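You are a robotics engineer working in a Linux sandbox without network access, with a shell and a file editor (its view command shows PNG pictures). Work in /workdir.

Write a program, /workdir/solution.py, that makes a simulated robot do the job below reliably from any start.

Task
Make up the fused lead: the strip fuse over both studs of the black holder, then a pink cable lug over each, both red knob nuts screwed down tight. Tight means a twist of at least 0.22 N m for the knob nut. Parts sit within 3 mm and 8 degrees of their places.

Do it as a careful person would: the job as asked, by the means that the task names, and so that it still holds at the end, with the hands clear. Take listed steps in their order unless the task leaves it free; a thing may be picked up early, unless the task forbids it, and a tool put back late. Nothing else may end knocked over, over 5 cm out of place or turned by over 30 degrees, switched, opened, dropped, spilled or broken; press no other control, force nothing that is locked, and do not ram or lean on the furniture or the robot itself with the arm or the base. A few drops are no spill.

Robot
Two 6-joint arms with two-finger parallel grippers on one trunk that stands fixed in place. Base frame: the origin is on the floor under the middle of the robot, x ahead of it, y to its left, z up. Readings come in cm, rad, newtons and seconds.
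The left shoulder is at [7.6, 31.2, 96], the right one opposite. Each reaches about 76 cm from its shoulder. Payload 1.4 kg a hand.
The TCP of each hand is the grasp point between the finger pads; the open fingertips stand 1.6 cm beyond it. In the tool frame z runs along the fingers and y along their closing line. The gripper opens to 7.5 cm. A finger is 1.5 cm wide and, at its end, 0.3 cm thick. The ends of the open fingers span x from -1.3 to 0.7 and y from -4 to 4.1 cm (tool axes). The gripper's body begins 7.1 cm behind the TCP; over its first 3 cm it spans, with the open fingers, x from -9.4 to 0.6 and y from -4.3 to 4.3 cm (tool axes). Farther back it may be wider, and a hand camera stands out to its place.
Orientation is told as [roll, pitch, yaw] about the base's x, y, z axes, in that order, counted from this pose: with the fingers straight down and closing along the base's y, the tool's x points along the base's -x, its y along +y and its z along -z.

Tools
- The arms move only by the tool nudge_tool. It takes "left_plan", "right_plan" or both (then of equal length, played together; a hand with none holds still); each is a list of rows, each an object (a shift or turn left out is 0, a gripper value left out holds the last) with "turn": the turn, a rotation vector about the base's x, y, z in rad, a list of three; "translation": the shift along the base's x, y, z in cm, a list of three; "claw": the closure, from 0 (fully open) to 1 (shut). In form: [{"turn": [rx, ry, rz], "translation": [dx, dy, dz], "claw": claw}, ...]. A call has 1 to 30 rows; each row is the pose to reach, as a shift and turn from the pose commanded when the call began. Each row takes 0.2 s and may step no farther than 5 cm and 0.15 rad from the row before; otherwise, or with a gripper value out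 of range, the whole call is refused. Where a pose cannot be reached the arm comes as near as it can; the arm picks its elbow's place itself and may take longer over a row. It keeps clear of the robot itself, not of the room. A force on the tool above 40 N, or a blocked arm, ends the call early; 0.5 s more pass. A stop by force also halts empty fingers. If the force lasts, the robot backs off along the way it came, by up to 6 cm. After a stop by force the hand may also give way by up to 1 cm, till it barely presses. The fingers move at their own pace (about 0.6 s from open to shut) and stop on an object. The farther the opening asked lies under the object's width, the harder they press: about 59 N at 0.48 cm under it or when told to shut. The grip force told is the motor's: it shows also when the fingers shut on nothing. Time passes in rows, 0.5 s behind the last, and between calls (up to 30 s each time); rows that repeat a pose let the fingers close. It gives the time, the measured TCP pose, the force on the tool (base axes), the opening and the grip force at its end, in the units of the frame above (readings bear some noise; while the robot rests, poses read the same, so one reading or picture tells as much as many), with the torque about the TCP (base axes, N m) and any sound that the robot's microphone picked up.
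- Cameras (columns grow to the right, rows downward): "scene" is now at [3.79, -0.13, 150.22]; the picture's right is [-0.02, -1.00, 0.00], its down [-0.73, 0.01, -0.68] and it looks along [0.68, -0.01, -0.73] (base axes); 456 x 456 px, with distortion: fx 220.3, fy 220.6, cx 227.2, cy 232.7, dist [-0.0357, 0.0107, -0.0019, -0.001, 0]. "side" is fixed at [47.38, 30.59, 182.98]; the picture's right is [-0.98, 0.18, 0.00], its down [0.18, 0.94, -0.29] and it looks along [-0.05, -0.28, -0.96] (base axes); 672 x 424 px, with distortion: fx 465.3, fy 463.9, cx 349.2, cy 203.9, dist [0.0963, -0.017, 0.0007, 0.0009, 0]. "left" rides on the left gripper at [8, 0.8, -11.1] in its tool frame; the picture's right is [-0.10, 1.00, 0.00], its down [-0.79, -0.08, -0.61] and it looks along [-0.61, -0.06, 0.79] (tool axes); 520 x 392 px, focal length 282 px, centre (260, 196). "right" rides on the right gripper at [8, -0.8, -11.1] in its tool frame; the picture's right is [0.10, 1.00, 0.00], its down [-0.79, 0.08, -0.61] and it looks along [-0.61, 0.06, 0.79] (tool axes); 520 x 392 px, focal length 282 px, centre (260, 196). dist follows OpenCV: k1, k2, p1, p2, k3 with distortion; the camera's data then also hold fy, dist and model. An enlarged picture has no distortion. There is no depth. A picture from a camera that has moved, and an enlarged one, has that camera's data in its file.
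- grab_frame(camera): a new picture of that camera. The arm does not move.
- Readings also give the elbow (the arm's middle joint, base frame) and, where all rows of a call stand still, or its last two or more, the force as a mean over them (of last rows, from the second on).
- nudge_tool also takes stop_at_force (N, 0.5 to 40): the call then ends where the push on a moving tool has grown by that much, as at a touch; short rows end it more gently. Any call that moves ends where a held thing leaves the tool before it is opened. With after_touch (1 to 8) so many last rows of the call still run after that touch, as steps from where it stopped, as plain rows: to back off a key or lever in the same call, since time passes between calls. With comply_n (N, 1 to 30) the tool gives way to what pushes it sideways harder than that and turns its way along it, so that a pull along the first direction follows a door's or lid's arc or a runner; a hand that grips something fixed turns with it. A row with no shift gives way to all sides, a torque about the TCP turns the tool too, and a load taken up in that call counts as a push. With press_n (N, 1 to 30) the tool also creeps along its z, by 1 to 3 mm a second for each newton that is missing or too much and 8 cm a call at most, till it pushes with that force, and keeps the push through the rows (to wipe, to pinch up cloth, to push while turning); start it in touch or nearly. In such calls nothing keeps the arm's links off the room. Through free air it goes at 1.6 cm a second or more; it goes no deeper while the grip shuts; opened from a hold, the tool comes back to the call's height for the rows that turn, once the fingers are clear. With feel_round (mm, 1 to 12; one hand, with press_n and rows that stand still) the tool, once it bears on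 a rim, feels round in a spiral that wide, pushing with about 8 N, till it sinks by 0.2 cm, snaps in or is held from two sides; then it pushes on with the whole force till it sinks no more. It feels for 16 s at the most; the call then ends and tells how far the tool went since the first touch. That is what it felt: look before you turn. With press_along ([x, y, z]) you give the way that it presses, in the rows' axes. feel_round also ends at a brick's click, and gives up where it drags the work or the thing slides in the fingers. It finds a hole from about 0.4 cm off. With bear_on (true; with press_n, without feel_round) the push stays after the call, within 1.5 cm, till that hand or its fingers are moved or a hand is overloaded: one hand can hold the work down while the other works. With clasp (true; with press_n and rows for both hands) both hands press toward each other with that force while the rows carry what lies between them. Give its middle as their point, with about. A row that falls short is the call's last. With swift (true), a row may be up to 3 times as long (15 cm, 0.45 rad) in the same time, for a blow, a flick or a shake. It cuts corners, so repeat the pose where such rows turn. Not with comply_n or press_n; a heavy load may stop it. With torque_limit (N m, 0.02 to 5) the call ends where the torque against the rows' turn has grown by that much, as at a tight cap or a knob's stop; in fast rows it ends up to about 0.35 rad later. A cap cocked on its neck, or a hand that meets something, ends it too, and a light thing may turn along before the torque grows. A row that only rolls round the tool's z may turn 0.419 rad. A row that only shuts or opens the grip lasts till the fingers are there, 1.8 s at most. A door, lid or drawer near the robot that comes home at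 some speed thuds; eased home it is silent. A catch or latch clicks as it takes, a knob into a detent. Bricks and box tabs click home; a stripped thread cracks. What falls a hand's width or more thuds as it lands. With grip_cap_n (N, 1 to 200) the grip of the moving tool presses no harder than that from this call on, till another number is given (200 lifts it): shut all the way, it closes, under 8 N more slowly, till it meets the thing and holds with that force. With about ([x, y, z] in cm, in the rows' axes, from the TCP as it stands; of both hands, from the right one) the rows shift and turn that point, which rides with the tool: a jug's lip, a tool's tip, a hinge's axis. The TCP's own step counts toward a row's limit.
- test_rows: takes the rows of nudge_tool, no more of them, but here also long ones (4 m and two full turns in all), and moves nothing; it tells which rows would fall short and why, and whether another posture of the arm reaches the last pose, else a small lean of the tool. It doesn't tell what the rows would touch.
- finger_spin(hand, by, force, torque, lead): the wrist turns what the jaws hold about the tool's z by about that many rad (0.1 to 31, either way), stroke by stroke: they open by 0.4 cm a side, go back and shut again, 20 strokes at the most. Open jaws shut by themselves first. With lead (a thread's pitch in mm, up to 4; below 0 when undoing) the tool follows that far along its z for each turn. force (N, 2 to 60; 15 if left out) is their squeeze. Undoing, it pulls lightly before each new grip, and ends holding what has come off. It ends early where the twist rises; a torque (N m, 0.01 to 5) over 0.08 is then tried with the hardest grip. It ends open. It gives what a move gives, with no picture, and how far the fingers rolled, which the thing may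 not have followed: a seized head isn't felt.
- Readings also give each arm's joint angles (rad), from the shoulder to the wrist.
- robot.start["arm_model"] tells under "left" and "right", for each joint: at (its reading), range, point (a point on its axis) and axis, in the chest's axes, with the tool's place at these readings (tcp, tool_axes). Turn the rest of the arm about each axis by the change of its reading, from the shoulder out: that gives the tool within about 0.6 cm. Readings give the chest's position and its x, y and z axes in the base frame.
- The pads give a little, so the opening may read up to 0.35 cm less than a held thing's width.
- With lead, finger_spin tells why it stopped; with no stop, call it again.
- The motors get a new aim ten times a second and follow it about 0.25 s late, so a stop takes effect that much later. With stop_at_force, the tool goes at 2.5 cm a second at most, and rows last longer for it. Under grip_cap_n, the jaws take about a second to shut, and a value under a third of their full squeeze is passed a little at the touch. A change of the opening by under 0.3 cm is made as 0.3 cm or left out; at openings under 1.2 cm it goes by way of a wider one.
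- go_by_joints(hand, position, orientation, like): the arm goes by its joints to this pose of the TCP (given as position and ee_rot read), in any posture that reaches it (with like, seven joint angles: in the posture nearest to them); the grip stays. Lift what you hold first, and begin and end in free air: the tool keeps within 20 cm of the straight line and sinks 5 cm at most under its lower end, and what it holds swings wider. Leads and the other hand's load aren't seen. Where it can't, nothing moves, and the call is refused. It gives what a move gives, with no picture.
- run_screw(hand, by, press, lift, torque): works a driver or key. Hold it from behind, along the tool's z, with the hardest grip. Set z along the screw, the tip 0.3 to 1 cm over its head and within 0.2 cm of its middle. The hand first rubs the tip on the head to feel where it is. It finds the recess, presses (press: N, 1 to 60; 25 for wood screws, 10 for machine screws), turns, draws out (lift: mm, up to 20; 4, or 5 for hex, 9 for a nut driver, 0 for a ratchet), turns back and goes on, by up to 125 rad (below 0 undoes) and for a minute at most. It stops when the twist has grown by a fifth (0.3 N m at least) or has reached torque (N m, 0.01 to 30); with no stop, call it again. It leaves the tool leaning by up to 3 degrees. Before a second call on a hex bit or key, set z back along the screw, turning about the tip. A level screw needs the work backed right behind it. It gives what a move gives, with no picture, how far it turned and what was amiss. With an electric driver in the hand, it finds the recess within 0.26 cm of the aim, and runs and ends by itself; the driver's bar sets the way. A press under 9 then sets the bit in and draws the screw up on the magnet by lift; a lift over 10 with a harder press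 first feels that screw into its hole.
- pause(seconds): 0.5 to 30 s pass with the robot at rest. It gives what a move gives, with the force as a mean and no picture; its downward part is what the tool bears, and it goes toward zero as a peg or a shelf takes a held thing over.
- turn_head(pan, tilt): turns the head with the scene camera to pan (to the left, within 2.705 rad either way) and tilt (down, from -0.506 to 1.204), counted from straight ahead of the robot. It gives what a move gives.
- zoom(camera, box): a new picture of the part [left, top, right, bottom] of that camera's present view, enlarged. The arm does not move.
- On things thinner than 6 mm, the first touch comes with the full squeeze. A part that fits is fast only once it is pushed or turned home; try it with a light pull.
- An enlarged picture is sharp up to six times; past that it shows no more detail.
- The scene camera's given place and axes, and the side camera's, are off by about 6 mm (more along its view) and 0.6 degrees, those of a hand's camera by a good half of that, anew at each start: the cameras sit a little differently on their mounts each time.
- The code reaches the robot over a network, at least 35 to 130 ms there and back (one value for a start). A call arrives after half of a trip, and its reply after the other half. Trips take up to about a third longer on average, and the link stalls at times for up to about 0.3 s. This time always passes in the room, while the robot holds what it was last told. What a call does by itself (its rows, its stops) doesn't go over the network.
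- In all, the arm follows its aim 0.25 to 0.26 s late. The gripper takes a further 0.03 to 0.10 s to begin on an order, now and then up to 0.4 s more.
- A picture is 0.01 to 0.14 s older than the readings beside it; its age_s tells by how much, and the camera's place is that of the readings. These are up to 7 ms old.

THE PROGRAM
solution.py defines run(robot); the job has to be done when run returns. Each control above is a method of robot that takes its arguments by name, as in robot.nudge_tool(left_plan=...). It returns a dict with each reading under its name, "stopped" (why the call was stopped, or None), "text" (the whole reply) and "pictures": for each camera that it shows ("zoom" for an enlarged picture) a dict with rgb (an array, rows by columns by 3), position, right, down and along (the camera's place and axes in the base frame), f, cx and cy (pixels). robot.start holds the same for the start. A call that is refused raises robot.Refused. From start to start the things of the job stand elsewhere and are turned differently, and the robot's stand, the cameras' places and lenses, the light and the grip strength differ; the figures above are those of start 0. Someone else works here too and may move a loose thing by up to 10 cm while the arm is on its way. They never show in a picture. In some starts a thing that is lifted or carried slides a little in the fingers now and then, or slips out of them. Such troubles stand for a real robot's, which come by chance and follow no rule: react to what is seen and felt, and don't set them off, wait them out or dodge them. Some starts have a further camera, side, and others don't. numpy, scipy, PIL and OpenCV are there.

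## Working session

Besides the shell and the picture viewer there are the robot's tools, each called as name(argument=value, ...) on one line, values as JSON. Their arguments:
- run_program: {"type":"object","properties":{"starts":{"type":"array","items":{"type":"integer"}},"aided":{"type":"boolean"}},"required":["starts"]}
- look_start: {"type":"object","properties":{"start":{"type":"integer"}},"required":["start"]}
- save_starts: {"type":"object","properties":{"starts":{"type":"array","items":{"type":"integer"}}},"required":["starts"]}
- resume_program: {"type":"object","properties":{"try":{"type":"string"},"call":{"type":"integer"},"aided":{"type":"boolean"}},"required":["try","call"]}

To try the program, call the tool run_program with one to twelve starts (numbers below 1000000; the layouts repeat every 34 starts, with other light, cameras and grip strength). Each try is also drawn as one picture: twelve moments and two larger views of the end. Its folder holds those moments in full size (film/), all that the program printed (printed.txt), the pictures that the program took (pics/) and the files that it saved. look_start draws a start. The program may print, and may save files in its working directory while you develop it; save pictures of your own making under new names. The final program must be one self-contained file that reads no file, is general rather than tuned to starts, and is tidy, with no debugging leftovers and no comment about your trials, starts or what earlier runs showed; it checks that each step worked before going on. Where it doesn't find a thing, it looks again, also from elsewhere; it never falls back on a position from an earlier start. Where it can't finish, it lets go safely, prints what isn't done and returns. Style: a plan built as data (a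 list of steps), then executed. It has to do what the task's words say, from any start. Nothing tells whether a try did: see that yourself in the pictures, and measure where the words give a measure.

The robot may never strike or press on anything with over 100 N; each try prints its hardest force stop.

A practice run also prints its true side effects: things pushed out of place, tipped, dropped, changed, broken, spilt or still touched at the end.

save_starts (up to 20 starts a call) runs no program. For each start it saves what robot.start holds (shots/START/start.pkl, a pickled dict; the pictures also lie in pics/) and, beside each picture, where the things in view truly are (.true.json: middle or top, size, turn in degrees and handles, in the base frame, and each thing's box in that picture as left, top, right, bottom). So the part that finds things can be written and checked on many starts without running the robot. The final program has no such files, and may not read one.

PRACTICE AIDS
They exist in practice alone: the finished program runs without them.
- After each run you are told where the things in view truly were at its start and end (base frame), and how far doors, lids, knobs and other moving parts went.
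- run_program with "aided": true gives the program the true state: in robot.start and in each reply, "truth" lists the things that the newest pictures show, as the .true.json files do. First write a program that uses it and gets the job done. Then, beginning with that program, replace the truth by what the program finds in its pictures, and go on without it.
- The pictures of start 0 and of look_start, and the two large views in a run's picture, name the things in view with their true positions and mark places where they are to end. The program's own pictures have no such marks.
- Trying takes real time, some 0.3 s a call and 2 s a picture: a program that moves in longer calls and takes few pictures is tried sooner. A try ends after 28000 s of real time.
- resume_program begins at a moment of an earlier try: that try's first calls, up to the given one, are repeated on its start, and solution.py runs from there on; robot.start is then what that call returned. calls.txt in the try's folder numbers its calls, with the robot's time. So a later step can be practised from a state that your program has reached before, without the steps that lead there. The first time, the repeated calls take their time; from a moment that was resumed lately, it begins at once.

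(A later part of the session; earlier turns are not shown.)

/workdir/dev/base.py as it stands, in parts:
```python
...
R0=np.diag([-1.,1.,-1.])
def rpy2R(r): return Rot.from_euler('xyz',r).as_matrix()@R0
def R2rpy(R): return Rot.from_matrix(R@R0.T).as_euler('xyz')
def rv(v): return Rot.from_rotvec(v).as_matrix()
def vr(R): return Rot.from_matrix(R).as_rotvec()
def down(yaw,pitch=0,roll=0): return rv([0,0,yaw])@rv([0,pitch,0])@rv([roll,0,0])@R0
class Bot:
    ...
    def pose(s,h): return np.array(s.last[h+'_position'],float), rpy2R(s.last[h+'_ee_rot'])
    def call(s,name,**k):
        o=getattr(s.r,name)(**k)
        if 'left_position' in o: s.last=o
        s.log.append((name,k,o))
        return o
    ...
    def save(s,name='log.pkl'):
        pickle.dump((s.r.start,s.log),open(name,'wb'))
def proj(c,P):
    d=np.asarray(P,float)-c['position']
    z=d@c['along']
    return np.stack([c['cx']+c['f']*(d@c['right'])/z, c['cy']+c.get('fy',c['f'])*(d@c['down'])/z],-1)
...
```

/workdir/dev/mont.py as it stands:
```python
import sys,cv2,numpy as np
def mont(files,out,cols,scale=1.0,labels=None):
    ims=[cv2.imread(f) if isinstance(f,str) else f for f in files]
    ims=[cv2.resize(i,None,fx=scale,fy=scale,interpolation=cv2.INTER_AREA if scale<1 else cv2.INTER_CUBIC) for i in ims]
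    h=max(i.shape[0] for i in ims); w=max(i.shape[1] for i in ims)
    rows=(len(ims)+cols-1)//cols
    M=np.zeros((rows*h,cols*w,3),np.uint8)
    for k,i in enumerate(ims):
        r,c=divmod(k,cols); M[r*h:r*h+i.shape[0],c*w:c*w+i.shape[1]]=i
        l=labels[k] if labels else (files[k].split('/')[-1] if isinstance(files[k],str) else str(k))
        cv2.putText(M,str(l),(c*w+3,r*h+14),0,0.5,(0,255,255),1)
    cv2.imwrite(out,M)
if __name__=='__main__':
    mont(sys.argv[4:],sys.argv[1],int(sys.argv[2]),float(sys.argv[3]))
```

View /workdir/runs/003_start0/film.png

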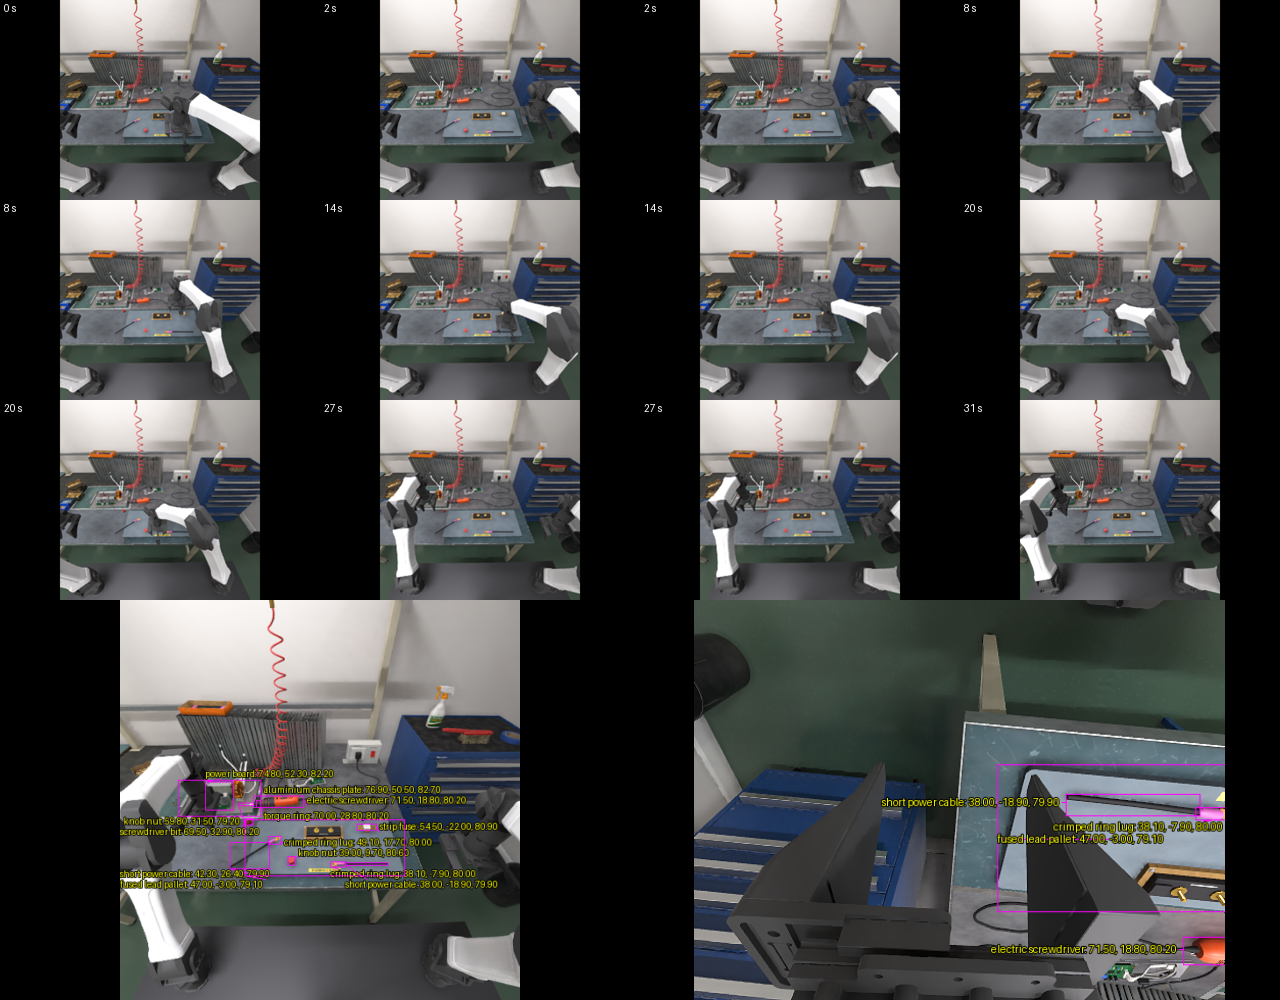

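```bash
cd /workdir && cat >> dev/base.py <<'E'
SIDE={'left':1,'right':-1}
def Rx(a): return rv([a,0,0])
def Ry(a): return rv([0,a,0])
def Rz(a): return rv([0,0,a])
L1=26.4; L2=math.hypot(24.5,6); A2=math.atan2(6,24.5); L3=7.4; TOOL=np.array([4.4,0,16.63])
LO=np.array([-2.58,-1.536,0.035,-1.536,-1.536,-2.059]); HI=np.array([2.58,2.059,3.054,1.536,1.536,2.059])
def fk(h,q):
    a,q2,q4,q5,b,c=q
    r=2+L1*math.sin(q2)+L2*math.sin(q2+q4-A2)+L3*math.sin(q2+q4+q5)
    z=96+L1*math.cos(q2)+L2*math.cos(q2+q4-A2)+L3*math.cos(q2+q4+q5)
    R=Rz(a)@Ry(q2+q4+q5-math.pi)@Rx(b)@Rz(c)@R0
    return np.array([6+r*math.cos(a),30*SIDE[h]+r*math.sin(a),z])+R@TOOL,R
def ik(h,p,R):
    W=np.asarray(p,float)-R@TOOL-[6,30*SIDE[h],96]
    a=math.atan2(W[1],W[0]); M=Rz(-a)@R@R0
    th,b,c=Rot.from_matrix(M).as_euler('YXZ')
    r=math.hypot(W[0],W[1])-2+L3*math.sin(th); z=W[2]+L3*math.cos(th)
    k=(r*r+z*z-L1*L1-L2*L2)/(2*L1*L2)
    if abs(k)>1: return None
    e=math.acos(k); q2=math.atan2(r,z)-math.atan2(L2*math.sin(e),L1+L2*k); q4=e+A2
    return np.array([a,q2,q4,th+math.pi-q2-q4,b,c])
def canon(h,j):
    s=SIDE[h]; return np.array([-s*j[0],j[1],j[3],j[4],s*(j[5]-math.pi/2),s*j[6]])
def margin(q): return -1 if q is None else float(min((q-LO).min(),(HI-q).min(),q[2]-A2-0.15))
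E
cd dev; cat > t1.py <<'E'
from base import *
np.set_printoptions(precision=3,suppress=True,linewidth=200)
st,log=pickle.load(open('../runs/003_start0/log.pkl','rb'))
for n,k,o in log[:12]:
    if n=='nudge_tool':
        for h in SIDE:
            q=canon(h,o[h+'_joint angles']); p,R=fk(h,q)
            print(h,p-o[h+'_position'],R2rpy(R)-o[h+'_ee_rot'],ik(h,o[h+'_position'],rpy2R(o[h+'_ee_rot']))-q)
# min lean needed
for z in (84,88,92,96):
  print('z',z)
  for yaw in (0,np.pi/2):
    o=[]
    for r in range(10,70,4):
        for lean in range(0,60):
            if margin(ik('right',[6+r,-30,z],Ry(-np.radians(lean))@down(yaw)))>0.06: break
        o.append((r,lean))
    print(o)
E
python3 t1.py
cat > e2.py <<'E'
def run(robot):
    b=Bot(robot); np.set_printoptions(precision=2,suppress=True,linewidth=200)
    h='right'
    def rep(tag):
        p,R=b.pose(h); pc,Rc=b.cmd[h]
        print(tag,f"t{b.last['time']:.1f}",'dp',(p-pc)*10,'dq',(ik(h,p,R)-ik(h,pc,Rc))*1000,'F',b.last[h+'_force'],b.last[h+'_wrist_torque'],b.last['stopped'])
    def go(p,R):
        o=b.call('go_by_joints',hand=h,position=list(map(float,p)),orientation=R2rpy(R).tolist()); b.cmd[h]=(np.array(p,float),R); rep('go'); return o
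    def qrows(qs):
        p0,Ra=b.cmd[h]; rows=[]
        for q in qs:
            p,R=fk(h,q); rows.append({'translation':(p-p0).tolist(),'turn':vr(R@Ra.T).tolist()})
        b.call('nudge_tool',right_plan=rows); b.cmd[h]=(p,R)
    P=[44,-10,88]; R=Ry(-0.15)@down(0.3)
    print(go(P,R)['text'])
    b.call('pause',seconds=2); rep('pause')
    go(P,R)
    go(np.array(P)+[0,0,0.3],R)
    go(P,R)
    q0=ik(h,P,R); print(q0)
    for j,st in enumerate([4,5,5,8,8,8]):
        for k in [1,2,3,4,5,6,7,8,6,4,2,0,-2,-4,-6,-8,-4,0]:
            q=q0.copy(); q[j]+=k*st/1000
            qrows([q]); p,Rm=b.pose(h)
            print(j,k*st,'q-q0',(ik(h,p,Rm)-q0)*1000,'F',b.last[h+'_force'],b.last[h+'_wrist_torque'])
    b.save()
E
cat base.py e2.py > ../solution.py
```

```text
left [-0.031  0.039  0.014] [0.001 0.001 0.   ] [-0.001 -0.     0.001 -0.001 -0.001  0.001]
right [ 0.033  0.045 -0.   ] [ 0.001 -0.002  0.002] [-0.001  0.001 -0.     0.002 -0.001 -0.001]
left [-0.021  0.039  0.014] [0.001 0.001 0.   ] [-0.001 -0.     0.001 -0.001 -0.001  0.001]
right [-0.009  0.017 -0.003] [0.001 0.    0.001] [-0.     0.    -0.     0.    -0.001 -0.001]
left [-0.021  0.039  0.014] [0.001 0.001 0.   ] [-0.001 -0.     0.001 -0.001 -0.001  0.001]
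right [ 0.005 -0.002  0.017] [ 0.001  0.001 -0.   ] [ 0.    -0.001  0.003 -0.002 -0.001 -0.   ]
left [-0.021  0.039  0.014] [0.001 0.001 0.   ] [-0.001 -0.     0.001 -0.001 -0.001  0.001]
right [0.013 0.043 0.003] [ 0.001 -0.    -0.001] [-0.001 -0.002  0.003 -0.001 -0.     0.001]
left [-0.021  0.039  0.014] [0.001 0.001 0.   ] [-0.001 -0.     0.001 -0.001 -0.001  0.001]
right [-0.017  0.069  0.004] [-0.  0. -0.] [-0.001 -0.002  0.003 -0.002  0.     0.002]
left [-0.021  0.039  0.014] [0.001 0.001 0.   ] [-0.001 -0.     0.001 -0.001 -0.001  0.001]
right [-0.006  0.017  0.02 ] [ 0.001 -0.    -0.   ] [ 0.     0.001 -0.001  0.    -0.001 -0.   ]
z 84
[(10, 0), (14, 0), (18, 0), (22, 0), (26, 0), (30, 0), (34, 0), (38, 0), (42, 0), (46, 0), (50, 7), (54, 16), (58, 25), (62, 34), (66, 44)]
[(10, 0), (14, 0), (18, 0), (22, 0), (26, 0), (30, 0), (34, 0), (38, 0), (42, 0), (46, 0), (50, 0), (54, 6), (58, 15), (62, 25), (66, 35)]
z 88
[(10, 0), (14, 0), (18, 0), (22, 0), (26, 0), (30, 0), (34, 0), (38, 0), (42, 0), (46, 1), (50, 9), (54, 19), (58, 28), (62, 37), (66, 46)]
[(10, 0), (14, 0), (18, 0), (22, 0), (26, 0), (30, 0), (34, 0), (38, 0), (42, 0), (46, 0), (50, 0), (54, 8), (58, 18), (62, 27), (66, 37)]
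z 92
[(10, 0), (14, 0), (18, 0), (22, 0), (26, 0), (30, 0), (34, 0), (38, 0), (42, 0), (46, 5), (50, 13), (54, 22), (58, 31), (62, 40), (66, 49)]
[(10, 0), (14, 0), (18, 0), (22, 0), (26, 0), (30, 0), (34, 0), (38, 0), (42, 0), (46, 0), (50, 4), (54, 12), (58, 21), (62, 30), (66, 39)]
z 96
[(10, 0), (14, 0), (18, 0), (22, 0), (26, 0), (30, 0), (34, 0), (38, 0), (42, 4), (46, 10), (50, 17), (54, 26), (58, 35), (62, 43), (66, 52)]
[(10, 0), (14, 0), (18, 0), (22, 0), (26, 0), (30, 0), (34, 0), (38, 0), (42, 0), (46, 3), (50, 9), (54, 16), (58, 25), (62, 33), (66, 42)]
```

run_program(starts=[0])

```text
start 0: the program ran to its end; ended at 97 s after 113 calls; force stops 0; side effects: none; picture: runs/004_start0/film.png
truly, at the start (base frame, cm): strip fuse middle [54.5, -22.0, 80.9], turned -90.0 degrees; crimped ring lug middle [38.1, -7.9, 80.0], turned -91.0 degrees; crimped ring lug middle [49.1, 17.7, 80.0], turned 128.0 degrees; knob nut middle [59.8, 31.5, 79.2], turned 141.0 degrees; knob nut middle [39.0, 9.7, 80.6], turned 112.0 degrees; short power cable middle [38.0, -18.9, 79.9]; fused lead pallet middle [47.0, -3.0, 79.1], turned -90.0 degrees; short power cable middle [42.3, 26.4, 79.9]; strip fuse holder middle [52.5, -3.0, 81.3], turned -90.0 degrees
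truly, at the end (base frame, cm): strip fuse middle [54.5, -22.0, 80.9], turned -90.0 degrees; crimped ring lug middle [38.1, -7.9, 80.0], turned -91.0 degrees; crimped ring lug middle [49.1, 17.7, 80.0], turned 128.0 degrees; knob nut middle [59.8, 31.5, 79.2], turned 141.0 degrees; knob nut middle [39.0, 9.7, 80.6], turned 112.0 degrees; fused lead pallet middle [47.0, -3.0, 79.1], turned -90.0 degrees; strip fuse holder middle [52.5, -3.0, 81.3], turned -90.0 degrees; short power cable middle [38.0, -18.9, 79.9]; short power cable middle [42.3, 26.4, 79.9]; screwdriver cord middle [78.6, -21.8, 78.5]; electric screwdriver middle [71.5, 18.8, 80.2], turned -83.0 degrees; direction switch middle [71.1, 19.1, 82.6], slid to 0.0 (shut 0.0, open 0.9); screwdriver trigger middle [73.1, 23.7, 80.2], turned to -0.0 degrees (shut 0.0, open 6.0)
truly, parts that move: direction switch slides from 0 (shut) to 9 (open) mm: 0 at the start, 0 to 0 on the way, 0 at the end; screwdriver trigger turns from 0 (shut) to 6 (open) degrees: -0 at the start, -0 to -0 on the way, -0 at the end
01, -0.05, -0.05]
4 32 q-q0 [-3.52 -6.24 -7.75 -2.96 42.21 -5.96] F [-0.3, -1.2, 0.2] [0.06, -0.03, -0.01]
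4 16 q-q0 [-4.06 -6.05 -8.21 -3.14 28.95 -5.43] F [1.0, -0.4, 0.2] [0.08, 0.0, -0.04]
4 0 q-q0 [-2.84 -6.13 -8.48 -3.3  10.64 -4.71] F [1.0, -0.3, 0.2] [0.1, -0.01, -0.02]
4 -16 q-q0 [-3.19 -6.65 -7.53 -4.78  0.3  -4.41] F [0.6, -0.3, 0.9] [0.05, 0.04, -0.04]
4 -32 q-q0 [ -3.37  -7.64  -5.51  -6.12 -19.09  -4.4 ] F [1.1, 0.2, 0.9] [0.04, 0.0, -0.01]
4 -48 q-q0 [ -3.36  -8.39  -4.16  -7.58 -35.56  -4.59] F [-0.6, -1.0, -0.2] [0.08, 0.01, -0.01]
4 -64 q-q0 [ -3.71  -6.71  -6.76  -4.98 -49.44  -4.52] F [1.5, 0.2, 1.0] [0.08, -0.02, 0.0]
4 -32 q-q0 [ -3.63  -7.25  -5.56  -6.03 -47.48  -4.55] F [0.1, -0.4, 0.2] [-0.02, -0.07, 0.0]
4 0 q-q0 [ -3.36  -8.63  -3.85  -6.79 -19.09  -4.42] F [1.0, 1.0, 0.5] [-0.01, -0.05, -0.09]
5 8 q-q0 [ -3.43  -7.07  -6.63  -5.13 -10.84  -4.27] F [0.3, 0.7, 0.5] [-0.03, -0.05, 0.01]
5 16 q-q0 [ -2.88  -7.32  -6.1   -5.54 -12.52   4.06] F [1.5, 0.9, 1.6] [-0.01, -0.02, -0.05]
5 24 q-q0 [ -2.78  -6.72  -7.06  -3.45 -11.72   6.89] F [1.7, 1.1, 1.6] [0.0, 0.0, -0.04]
5 32 q-q0 [-3.45 -8.46 -2.87 -6.1  -9.36 21.41] F [2.7, 1.6, 1.5] [-0.04, 0.0, -0.03]
5 40 q-q0 [ -2.6   -6.24  -6.47  -2.83 -10.24  26.45] F [1.2, 0.5, 0.5] [-0.03, -0.02, -0.05]
5 48 q-q0 [-3.02 -6.88 -5.33 -4.01 -9.69 36.78] F [-0.4, -0.3, 0.9] [0.01, -0.05, -0.02]
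5 56 q-q0 [-3.6  -7.88 -2.83 -5.95 -8.86 42.31] F [0.9, 0.2, 1.3] [-0.01, -0.04, -0.06]
5 64 q-q0 [ -3.16  -7.85  -2.8   -6.08 -10.17  46.82] F [-1.0, -1.4, -0.6] [0.0, -0.06, -0.02]
5 48 q-q0 [ -3.16  -7.85  -2.8   -6.08 -10.17  46.82] F [-1.0, -0.3, 0.0] [0.01, -0.05, -0.03]
5 32 q-q0 [-3.24 -7.71 -3.09 -5.69 -9.91 41.94] F [0.3, 0.3, -0.2] [-0.05, -0.04, 0.04]
5 16 q-q0 [ -3.1   -6.03  -5.21  -4.33 -10.17  26.95] F [0.1, -0.6, 0.5] [0.01, -0.04, 0.06]
5 0 q-q0 [ -2.69  -7.13  -3.53  -6.07 -10.66  12.72] F [0.7, -0.2, 0.0] [0.0, -0.04, 0.0]
5 -16 q-q0 [ -3.01  -6.84  -4.56  -4.46 -10.33  -4.78] F [0.3, -0.3, 0.6] [-0.03, -0.03, 0.02]
5 -32 q-q0 [ -2.62  -6.31  -5.57  -4.03 -10.99 -20.97] F [0.3, -0.4, -0.1] [-0.02, -0.05, 0.04]
5 -48 q-q0 [ -3.26  -7.08  -4.05  -5.31  -9.72 -37.1 ] F [2.3, -0.3, -0.1] [-0.01, 0.0, 0.03]
5 -64 q-q0 [ -2.67  -7.59  -2.9   -5.83 -11.44 -53.51] F [0.4, -0.5, 1.2] [-0.04, -0.06, 0.05]
5 -32 q-q0 [ -3.33  -8.09  -2.05  -6.86  -9.63 -47.88] F [-1.6, 0.0, 0.6] [-0.01, -0.02, -0.06]
5 0 q-q0 [ -2.32  -6.55  -5.58  -3.77 -11.04 -21.27] F [-0.7, -0.2, -1.4] [-0.02, -0.03, -0.04]
```

```bash
cd /workdir && grep -v -E "^(left|right|chest|head|time)" runs/004_start0/printed.txt | head -70 | cut -c1-150
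```

```text
go t1.2 dp [-18.1  -4.4  -3.3] dq [ -1.15  -9.49  33.6   40.25  16.77 -55.13] F [-5.5, -3.9, -2.7] [0.09, 0.15, -0.03] None
pause t3.8 dp [-7.2 -2.2 -0.5] dq [ -0.7   -8.06  16.66  14.06   7.75 -10.94] F [-5.2, -4.4, -1.2] [0.03, 0.06, -0.03] None
go t4.7 dp [-7.2 -2.2 -0.5] dq [ -0.7   -8.06  16.66  14.06   7.75 -10.94] F [-5.3, -2.9, -1.3] [0.04, 0.08, -0.04] None
go t5.5 dp [-5.7 -2.  -2.2] dq [ -1.85  -7.39  21.94   2.01   7.56 -10.64] F [-4.5, -2.7, -1.3] [0.02, 0.08, -0.02] None
go t6.4 dp [-5.4 -1.9  1.1] dq [ -1.82 -10.23  13.4   11.44   7.16 -10.62] F [-4.1, -1.4, -0.8] [0.05, 0.06, -0.05] None
[ 0.49  0.7   1.25  1.05 -0.07 -0.19]
0 4 q-q0 [-1.15 -9.31 12.29 12.32  8.5  -9.31] F [-3.9, -2.4, -0.9] [-0.03, 0.09, -0.04]
0 8 q-q0 [-0.65 -8.55 11.41 12.22  8.9  -5.82] F [-3.8, -2.0, -0.7] [-0.01, 0.08, -0.01]
0 12 q-q0 [ 5.73 -9.55 13.1  11.62  8.74 -7.2 ] F [-4.0, -3.3, -1.5] [0.02, 0.06, -0.04]
0 16 q-q0 [10.15 -9.31 12.72 11.92  7.83 -6.64] F [-3.3, -1.8, -0.3] [0.0, 0.07, 0.0]
0 20 q-q0 [ 14.79 -10.22  14.23  11.22   7.99  -5.28] F [-3.3, -3.0, -1.3] [0.0, 0.05, -0.03]
0 24 q-q0 [ 17.85 -10.96  15.81   9.22   8.77  -5.31] F [-3.4, -2.2, -1.3] [-0.02, 0.09, -0.02]
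0 28 q-q0 [ 22.53 -11.69  15.83  10.04   8.57  -6.98] F [-3.4, -2.0, -1.2] [-0.01, 0.06, -0.01]
0 32 q-q0 [ 23.61 -10.65  14.08  10.68   8.68  -6.06] F [-5.0, -2.1, -1.1] [0.03, 0.04, -0.04]
0 24 q-q0 [ 22.11 -10.76  14.68  10.11   8.86  -4.57] F [-5.0, -3.1, -1.0] [-0.03, 0.06, -0.01]
0 16 q-q0 [18.88 -9.91 13.71 11.2   9.08 -4.37] F [-3.9, -1.9, -0.8] [0.0, 0.06, -0.02]
0 8 q-q0 [13.25 -9.08 12.72 11.38  9.03 -4.73] F [-4.8, -2.0, 0.5] [0.0, 0.07, -0.01]
0 0 q-q0 [ 6.5  -9.76 12.26 12.78  7.91 -5.99] F [-3.7, -2.1, -0.5] [0.0, 0.07, 0.0]
0 -8 q-q0 [-1.65 -8.69 11.25 12.46  9.02 -4.83] F [-4.8, -1.8, -0.9] [0.04, 0.07, 0.01]
0 -16 q-q0 [ -9.81 -10.13  13.66  11.54   8.92  -5.67] F [-4.9, -1.6, -1.2] [0.02, 0.08, -0.04]
0 -24 q-q0 [-17.83  -8.03  10.96  12.27   8.06  -4.67] F [-5.0, -2.2, -1.3] [0.04, 0.06, -0.02]
0 -32 q-q0 [-26.46  -9.18  12.07  12.14   9.    -5.02] F [-4.2, -1.6, -0.7] [0.05, 0.06, -0.05]
0 -16 q-q0 [-21.77 -10.46  14.17  10.26   8.96  -3.7 ] F [-3.0, -1.7, 0.0] [0.0, 0.09, -0.04]
0 0 q-q0 [ -5.47 -11.    15.48   9.57   8.81  -4.98] F [-3.3, -1.9, -1.0] [-0.01, 0.05, -0.04]
1 5 q-q0 [-4.58 -9.85 12.88  6.17  7.74 -5.75] F [-0.7, -0.1, 0.4] [0.02, 0.09, -0.03]
1 10 q-q0 [-4.9  -9.03 12.24  4.79  8.57 -5.4 ] F [-4.7, -3.8, -0.4] [0.04, -0.01, -0.02]
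1 15 q-q0 [-5.09 -9.24 12.59  4.64  8.59 -5.21] F [-3.2, -2.2, 0.7] [0.02, 0.06, -0.03]
1 20 q-q0 [-4.68 -2.84 13.82  3.32  7.73 -5.78] F [-6.8, -4.1, -1.1] [0.01, 0.01, -0.04]
1 25 q-q0 [-4.54  3.31 11.45  5.63  7.89 -6.07] F [-4.9, -2.7, 0.0] [0.05, 0.03, -0.02]
1 30 q-q0 [-4.74  3.1  11.8   5.48  7.91 -5.88] F [-3.2, -1.5, 0.7] [-0.02, 0.06, -0.01]
1 35 q-q0 [-4.4  14.27  9.67  6.55  8.05 -4.45] F [-5.6, -3.5, 0.6] [0.02, 0.05, 0.02]
1 40 q-q0 [-4.59 14.13 10.3   6.04  8.07 -4.26] F [-3.7, -2.6, 0.7] [0.03, 0.06, -0.02]
1 30 q-q0 [-4.65 15.61  3.95  8.08  7.29 -6.13] F [-6.5, -4.2, 0.0] [0.06, -0.03, -0.01]
1 20 q-q0 [-4.   13.78  6.52  5.29  7.05 -4.74] F [-2.1, -1.7, -0.5] [0.06, 0.03, 0.02]
1 10 q-q0 [-4.73 13.2   6.67  5.3   9.09 -4.  ] F [-0.2, -0.5, -1.4] [0.03, 0.06, -0.01]
1 0 q-q0 [-4.73 13.13  6.39  5.65  9.09 -4.  ] F [-0.6, -0.2, -1.3] [0.01, 0.05, -0.02]
1 -10 q-q0 [-4.19 11.36  8.86  3.01  8.65 -4.49] F [1.1, 0.3, -1.6] [0.03, 0.0, -0.04]
1 -20 q-q0 [-4.38 11.07  8.94  3.21  8.67 -4.3 ] F [1.0, 0.1, -2.4] [0.04, 0.05, -0.03]
1 -30 q-q0 [-4.61 -2.52  9.39  2.26  7.87 -4.73] F [2.8, 1.3, -0.9] [0.05, 0.04, 0.0]
1 -40 q-q0 [-4.85 -4.76  4.56  5.99  9.29 -4.4 ] F [1.8, 0.1, -2.4] [0.0, 0.02, -0.02]
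1 -20 q-q0 [-4.72 -6.51  5.44  5.94  8.95 -5.5 ] F [1.0, 0.9, -0.6] [0.04, 0.07, -0.03]
1 0 q-q0 [-4.92 -6.53  6.67  4.72  8.98 -5.3 ] F [-1.7, -1.2, -0.3] [0.04, 0.06, -0.05]
2 5 q-q0 [-4.61 -6.7   6.96  4.61  8.94 -5.6 ] F [-4.0, -2.4, -0.6] [0.06, 0.02, 0.0]
2 10 q-q0 [-4.81 -6.85  7.61  4.1   8.96 -5.41] F [-0.8, -0.6, 0.6] [0.05, 0.05, -0.08]
2 15 q-q0 [-5.2  -7.27  8.31  3.79  9.01 -5.01] F [2.7, 1.3, 1.2] [0.0, 0.09, -0.02]
2 20 q-q0 [-4.18 -6.94  8.2   4.03  6.92 -6.06] F [0.1, -0.3, 0.4] [0.07, 0.02, -0.05]
2 25 q-q0 [-3.92 -6.38 14.52  5.28  6.71 -4.54] F [1.6, 0.3, 2.1] [0.05, 0.05, -0.02]
2 30 q-q0 [-4.01 -6.9  15.8   4.52  6.72 -4.45] F [2.6, 0.6, 1.4] [0.05, 0.04, -0.03]
2 35 q-q0 [-4.25 -6.18 17.21  6.29  7.51 -4.3 ] F [2.4, 1.0, 1.1] [0.06, 0.04, -0.03]
2 40 q-q0 [-4.86 -7.87 29.45  3.96  7.14 -3.89] F [1.9, 0.3, 1.0] [0.01, 0.02, 0.0]
2 30 q-q0 [-4.77 -7.28 28.46  4.37  7.13 -3.98] F [0.0, -0.7, 0.5] [0.06, 0.02, -0.03]
2 20 q-q0 [-4.67 -6.77 27.19  5.13  7.12 -4.08] F [-1.8, -1.4, -1.2] [0.04, 0.03, -0.06]
2 10 q-q0 [-4.58 -6.26 25.93  5.89  7.11 -4.17] F [-2.7, -1.5, -0.8] [0.03, 0.05, 0.0]
2 0 q-q0 [-3.91 -6.3  19.5   5.15  7.66 -4.67] F [-5.1, -2.7, -2.2] [0.04, 0.03, -0.01]
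2 -10 q-q0 [-4.08 -6.18  3.16  5.17  7.31 -6.07] F [-4.7, -2.4, -1.6] [0.04, 0.02, -0.04]
2 -20 q-q0 [-4.55 -5.72 -5.97  5.57  7.8  -5.37] F [-5.0, -2.6, -0.4] [0.06, 0.0, -0.02]
2 -30 q-q0 [ -4.43  -5.48 -12.6    5.68   8.59  -5.3 ] F [-4.7, -3.0, -1.2] [0.02, 0.05, -0.04]
2 -40 q-q0 [ -3.93  -5.19 -31.46   7.     8.19  -5.25] F [-5.2, -3.6, -2.2] [0.08, 0.03, -0.02]
2 -20 q-q0 [ -3.92  -6.15 -29.45   5.95   8.19  -5.26] F [-0.6, -1.4, 0.3] [0.07, 0.0, -0.01]
2 0 q-q0 [ -4.32  -7.65 -11.44   3.75   8.    -5.32] F [0.5, -0.5, 1.7] [0.06, 0.01, -0.02]
3 8 q-q0 [ -4.59  -6.8  -12.85   5.27   8.23  -5.08] F [0.0, 0.1, 0.4] [0.12, -0.02, 0.0]
3 16 q-q0 [ -3.94  -6.02 -13.53  11.5    7.33  -5.92] F [-1.3, -0.9, 0.4] [0.04, -0.02, -0.03]
3 24 q-q0 [ -3.52  -7.71 -11.36  14.32   6.02  -5.44] F [3.0, 0.8, 1.1] [0.06, -0.01, 0.0]
3 32 q-q0 [ -3.92  -6.93 -12.12  18.26   6.71  -6.15] F [2.2, 0.9, 1.1] [0.07, -0.06, 0.0]
3 40 q-q0 [ -4.65  -5.89 -14.36  33.43   7.78  -3.81] F [-0.2, -0.5, 0.7] [0.0, -0.03, 0.0]
3 48 q-q0 [ -4.8   -7.06 -11.35  35.7    7.57  -3.75] F [1.3, 0.7, 1.1] [0.08, -0.02, 0.0]
3 56 q-q0 [ -4.37  -7.28 -11.03  40.93   6.52  -4.32] F [2.7, 0.6, 1.2] [0.06, -0.04, 0.0]
3 64 q-q0 [ -4.11  -7.38 -11.47  49.74   6.06  -4.76] F [2.7, 0.2, 0.6] [0.06, -0.04, -0.03]
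3 48 q-q0 [ -3.93  -7.46 -11.6   51.92   6.42  -4.98] F [1.2, 0.9, 2.2] [0.03, 0.03, 0.03]
3 32 q-q0 [ -3.94  -6.46 -13.27  52.6    6.42  -4.97] F [-1.1, -1.0, 1.6] [0.05, 0.05, -0.02]
```

```bash
cd /workdir/dev && cat >> base.py <<'E'
def jac(h,q):
    p,R=fk(h,q); J=np.zeros((6,6))
    for j in range(6):
        d=np.zeros(6); d[j]=1e-5; p2,R2=fk(h,q+d)
        J[:3,j]=(p2-p)/1e-5; J[3:,j]=vr(R2@R.T)/1e-5
    return J
def qrows(b,h,qs,claw=None,**k):
    p0,Ra=b.cmd[h]; rows=[]
    for q in qs:
        p,R=fk(h,q); r={'translation':(p-p0).tolist(),'turn':vr(R@Ra.T).tolist()}
        if claw is not None: r['claw']=claw
        rows.append(r)
    o=b.call('nudge_tool',**{h+'_plan':rows},**k); b.cmd[h]=(p,R)
    if o['stopped'] or any('reach' in x for x in o): print('!!',[l for l in o['text'].split('\n') if 'reach' in l or 'stop' in l],o['stopped'])
    return o
def qmove(b,h,p,R,claw=None,hold=2):
    q1=ik(h,p,R)
    if margin(q1)<0: print('unreachable',h,p,q1); return None
    q0=ik(h,*b.cmd[h])
    for n in range(1,200):
        qs=[q0+(q1-q0)*i/n for i in range(n+1)]; ps=[fk(h,q) for q in qs]
        if all(np.linalg.norm(a[0]-c[0])<4 and np.linalg.norm(vr(a[1]@c[1].T))<0.13 for a,c in zip(ps,ps[1:])): break
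    qs=qs[1:]+[q1]*hold
    while qs: o=qrows(b,h,qs[:30],claw); qs=qs[30:]
    return o
def azim(h,p): return math.atan2(p[1]-30*SIDE[h],p[0]-6)
def leaned(h,p,yaw,lean):
    a=azim(h,p); return Rz(a)@Ry(-lean)@Rz(yaw-a)@R0
E
cat > t2.py <<'E'
from base import *
np.set_printoptions(precision=3,suppress=True,linewidth=200)
st,log=pickle.load(open('../runs/004_start0/log.pkl','rb'))
h='right';X=[];T=[]
for n,k,o in log:
    if n=='go_by_joints': pc,Rc=np.array(k['position']),rpy2R(k['orientation'])
    if n=='nudge_tool':
        r=k['right_plan'][-1]; pc=pc+r['translation']; Rc=rv(r['turn'])@Rc
        q=canon(h,o['right_joint angles']); J=jac(h,q); J[:3]/=100
        X.append(ik(h,pc,Rc)-q); T.append(J.T@np.r_[o['right_force'],o['right_wrist_torque']])
X=np.array(X);T=np.array(T)
for j in range(6):
    c=np.polyfit(X[:,j],T[:,j],1); print(j,c,np.std(T[:,j]-np.polyval(c,X[:,j])),X[:,j].min(),X[:,j].max())
E
python3 t2.py
cat > e3.py <<'E'
def run(robot):
    b=Bot(robot); np.set_printoptions(precision=2,suppress=True,linewidth=200)
    def look(h,T,yaw,lean,d=(1,0,6),half=90,full=False):
        R=leaned(h,T,yaw,lean); p=np.array(T)-R@np.array(d,float)
        if qmove(b,h,p,R,hold=4) is None: return
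        pm,Rm=b.pose(h); c=dict(robot.start['pictures'][h])
        p0,Ra=np.array(robot.start[h+'_position']),rpy2R(robot.start[h+'_ee_rot'])
        D=Rm@Ra.T; c['position']=pm+D@(c['position']-p0)
        for k in('right','down','along'): c[k]=D@c[k]
        u,v=proj(c,T)
        if full: b.call('grab_frame',camera=h)
        b.call('zoom',camera=h,box=[int(u-half),int(v-half*.754),int(u+half),int(v+half*.754)])
        print(len(b.log),h,T,yaw,lean,pm,R2rpy(Rm))
    H=[52.5,-3,82]
    look('right',H,0,0.6,(3,0,8),130,True)
    look('right',H,0.5,0.6,(3,0,8),130)
    look('right',H,1.2,0.5,(3,0,8),130)
    look('right',H,2.0,0.45,(3,0,8),130)
    look('right',H,-0.7,0.5,(3,0,8),130)
    look('right',H,0,0.9,(3,0,5),130)
    F=[54.5,-22,81]
    look('right',F,0,0.5,(2,0,6),90,True)
    look('right',F,0,0.9,(2,0,5),90)
    look('right',F,1.57,0.4,(2,0,6),90)
    L=[38.1,-7.9,80]
    look('right',L,0,0.2,(2,0,6),70)
    look('right',L,0,0.8,(2,0,5),70)
    look('right',L,1.57,0.2,(2,0,6),70)
    qmove(b,'right',[30,-35,98],down(0))
    N=[39,9.7,80.6]
    look('left',N,0,0.2,(2,0,8),50)
    look('left',N,0,0.8,(2,0,5),50)
    N=[59.8,31.5,79.2]
    look('left',N,0,0.55,(2,0,8),50)
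    look('left',N,0,0.8,(2,0,5),50)
    look('left',N,-1.5,0.4,(2,0,6),50)
    b.save()
E
cat base.py e3.py > ../solution.py
```

```text
0 [-25.927  -0.044] 0.19510849870246488 -0.007253094024181006 0.008746905975818953
1 [-4.081  0.085] 0.5917913712546945 -0.03336308709716784 0.0276369129028321
2 [-84.785   0.317] 0.5292892570352561 -0.020209190336829552 0.014790809663170146
3 [-37.045   0.182] 0.6303721613482283 -0.028212050728140703 0.017787949271858894
4 [-3.82  -0.031] 0.08374000428345407 -0.015546715974071423 0.02045328402592883
5 [-3.298  0.02 ] 0.03621926186036078 -0.012055245458586605 0.019944754541413395
```

run_program(starts=[0])

```text
start 0: the program crashed; ended at 3 s after 3 calls; force stops 0; side effects: none; picture: runs/005_start0/film.png
truly, at the start (base frame, cm): strip fuse middle [54.5, -22.0, 80.9], turned -90.0 degrees; crimped ring lug middle [38.1, -7.9, 80.0], turned -91.0 degrees; crimped ring lug middle [49.1, 17.7, 80.0], turned 128.0 degrees; knob nut middle [59.8, 31.5, 79.2], turned 141.0 degrees; knob nut middle [39.0, 9.7, 80.6], turned 112.0 degrees; short power cable middle [38.0, -18.9, 79.9]; fused lead pallet middle [47.0, -3.0, 79.1], turned -90.0 degrees; short power cable middle [42.3, 26.4, 79.9]; strip fuse holder middle [52.5, -3.0, 81.3], turned -90.0 degrees
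truly, at the end (base frame, cm): strip fuse middle [54.5, -22.0, 80.9], turned -90.0 degrees; crimped ring lug middle [38.1, -7.9, 80.0], turned -91.0 degrees; crimped ring lug middle [49.1, 17.7, 80.0], turned 128.0 degrees; knob nut middle [59.8, 31.5, 79.2], turned 141.0 degrees; knob nut middle [39.0, 9.7, 80.6], turned 112.0 degrees; strip fuse holder middle [52.5, -3.0, 81.3], turned -90.0 degrees; fused lead pallet middle [47.0, -3.0, 79.1], turned -90.0 degrees; short power cable middle [38.0, -18.9, 79.9]; electric screwdriver middle [71.5, 18.8, 80.2], turned -83.0 degrees; direction switch middle [71.1, 19.1, 82.6], slid to 0.0 (shut 0.0, open 0.9); short power cable middle [42.3, 26.4, 79.9]; screwdriver cord middle [78.6, -21.8, 78.5]; screwdriver trigger middle [73.1, 23.7, 80.2], turned to -0.0 degrees (shut 0.0, open 6.0); torque ring middle [70.0, 28.8, 80.2], turned to -0.0 degrees (shut -60.0, open 60.0); wired front panel middle [88.6, 5.5, 79.6], turned -77.0 degrees; small panel lug middle [83.0, 20.9, 78.2], turned -171.0 degrees
truly, parts that move: direction switch slides from 0 (shut) to 9 (open) mm: 0 at the start, 0 to 0 on the way, 0 at the end; screwdriver trigger turns from 0 (shut) to 6 (open) degrees: -0 at the start, -0 to -0 on the way, -0 at the end; torque ring turns from -60 (shut) to 60 (open) degrees: -0 at the start, -0 to -0 on the way, -0 at the end
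Traceback (most recent call last):
  File "solution.py", line 110, in run
    look('right',H,0,0.6,(3,0,8),130,True)
    ~~~~^^^^^^^^^^^^^^^^^^^^^^^^^^^^^^^^^^
  File "solution.py", line 107, in look
    b.call('zoom',camera=h,box=[int(u-half),int(v-half*.754),int(u+half),int(v+half*.754)])
    ~~~~~~^^^^^^^^^^^^^^^^^^^^^^^^^^^^^^^^^^^^^^^^^^^^^^^^^^^^^^^^^^^^^^^^^^^^^^^^^^^^^^^^^
  File "solution.py", line 15, in call
    o=getattr(s.r,name)(**k)
Refused: -9 is not a number from 0 to 392
```

```bash
cd /workdir/dev && sed -i 's/        u,v=proj(c,T)/        u,v=proj(c,T); u=np.clip(u,half,520-half); v=np.clip(v,half*.754,392-half*.754)/' e3.py && cat base.py e3.py > ../solution.py
```

```text
(no output)
```

run_program(starts=[0], aided=true)

```text
start 0: the program ran to its end; ended at 61 s after 37 calls; force stops 0; side effects: none; picture: runs/006_start0/film.png
truly, at the start (base frame, cm): strip fuse middle [54.5, -22.0, 80.9], turned -90.0 degrees; crimped ring lug middle [38.1, -7.9, 80.0], turned -91.0 degrees; crimped ring lug middle [49.1, 17.7, 80.0], turned 128.0 degrees; knob nut middle [59.8, 31.5, 79.2], turned 141.0 degrees; knob nut middle [39.0, 9.7, 80.6], turned 112.0 degrees; short power cable middle [38.0, -18.9, 79.9]; fused lead pallet middle [47.0, -3.0, 79.1], turned -90.0 degrees; short power cable middle [42.3, 26.4, 79.9]; strip fuse holder middle [52.5, -3.0, 81.3], turned -90.0 degrees
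truly, at the end (base frame, cm): strip fuse middle [54.5, -22.0, 80.9], turned -90.0 degrees; crimped ring lug middle [38.1, -7.9, 80.0], turned -91.0 degrees; crimped ring lug middle [49.1, 17.7, 80.0], turned 128.0 degrees; knob nut middle [59.8, 31.5, 79.2], turned 141.0 degrees; knob nut middle [39.0, 9.7, 80.6], turned 112.0 degrees; screwdriver bit middle [69.5, 32.9, 80.2], turned to -0.0 degrees (shut 0.0, open 360.0); torque ring middle [70.0, 28.8, 80.2], turned to -0.0 degrees (shut -60.0, open 60.0); short power cable middle [42.3, 26.4, 79.9]; screwdriver trigger middle [73.1, 23.7, 80.2], turned to -0.0 degrees (shut 0.0, open 6.0); direction switch middle [71.1, 19.1, 82.6], slid to 0.0 (shut 0.0, open 0.9); electric screwdriver middle [71.5, 18.8, 80.2], turned -83.0 degrees; air screwdriver bit middle [75.5, 30.1, 78.8], turned to -0.0 degrees (shut 0.0, open 360.0); aluminium chassis plate middle [76.9, 50.5, 82.7], turned -87.0 degrees; short power cable middle [38.0, -18.9, 79.9]; sensor lead middle [83.0, 34.2, 79.5]; sensor lead middle [83.0, 34.5, 79.5]
truly, parts that move: direction switch slides from 0 (shut) to 9 (open) mm: 0 at the start, 0 to 0 on the way, 0 at the end; screwdriver trigger turns from 0 (shut) to 6 (open) degrees: -0 at the start, -0 to -0 on the way, -0 at the end; torque ring turns from -60 (shut) to 60 (open) degrees: -0 at the start, -0 to -0 on the way, -0 at the end; screwdriver bit turns from 0 (shut) to 360 (open) degrees: -0 at the start, -0 to -0 on the way, -0 at the end; air screwdriver bit turns from 0 (shut) to 360 (open) degrees: -0 at the start, -0 to -0 on the way, -0 at the end
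3 right [52.5, -3, 82] 0 0.6 [50.39 -5.96 90.13] [ 0.31 -0.5  -0.09]
5 right [52.5, -3, 82] 0.5 0.6 [50.58 -4.24 90.78] [ 0.04 -0.61  0.48]
7 right [52.5, -3, 82] 1.2 0.5 [49.88 -2.28 90.7 ] [-0.33 -0.41  1.26]
9 right [52.5, -3, 82] 2.0 0.45 [48.05 -2.11 88.15] [-0.41 -0.05  2.  ]
11 right [52.5, -3, 82] -0.7 0.5 [51.06 -6.96 88.26] [ 0.43 -0.16 -0.73]
13 right [52.5, -3, 82] 0 0.9 [51.3  -5.75 86.11] [ 0.54 -0.72 -0.22]
16 right [54.5, -22, 81] 0 0.5 [ 53.31 -22.45  87.66] [ 0.1  -0.51 -0.03]
18 right [54.5, -22, 81] 0 0.9 [ 51.79 -22.74  84.85] [ 0.2  -0.85 -0.09]
20 right [54.5, -22, 81] 1.57 0.4 [ 52.05 -20.45  87.  ] [-0.41 -0.08  1.57]
22 right [38.1, -7.9, 80] 0 0.2 [38.86 -9.17 85.29] [ 0.09 -0.15 -0.  ]
24 right [38.1, -7.9, 80] 0 0.8 [ 36.67 -10.28  84.19] [ 0.5  -0.62 -0.16]
26 right [38.1, -7.9, 80] 1.57 0.2 [36.86 -6.7  86.3 ] [-0.16 -0.14  1.57]
29 left [39, 9.7, 80.6] 0 0.2 [39.82 10.61 89.72] [-0.11 -0.19 -0.  ]
31 left [39, 9.7, 80.6] 0 0.8 [37.45 11.87 84.86] [-0.47 -0.65  0.16]
33 left [59.8, 31.5, 79.2] 0 0.55 [57.11 31.24 87.58] [ 0.   -0.56  0.01]
35 left [59.8, 31.5, 79.2] 0 0.8 [57.36 31.26 83.19] [ 0.01 -0.77  0.  ]
37 left [59.8, 31.5, 79.2] -1.5 0.4 [57.51 29.57 85.26] [ 0.41 -0.03 -1.49]
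```

```bash
cd /workdir/dev; ls ../runs/006_start0/pics/*zoom.png | wc -l; python3 mont.py m1.png 3 1.0 $(ls ../runs/006_start0/pics/*zoom.png | head -9);  python3 mont.py m2.png 3 1.0 $(ls ../runs/006_start0/pics/*zoom.png | tail -8)
```

```text
17
```

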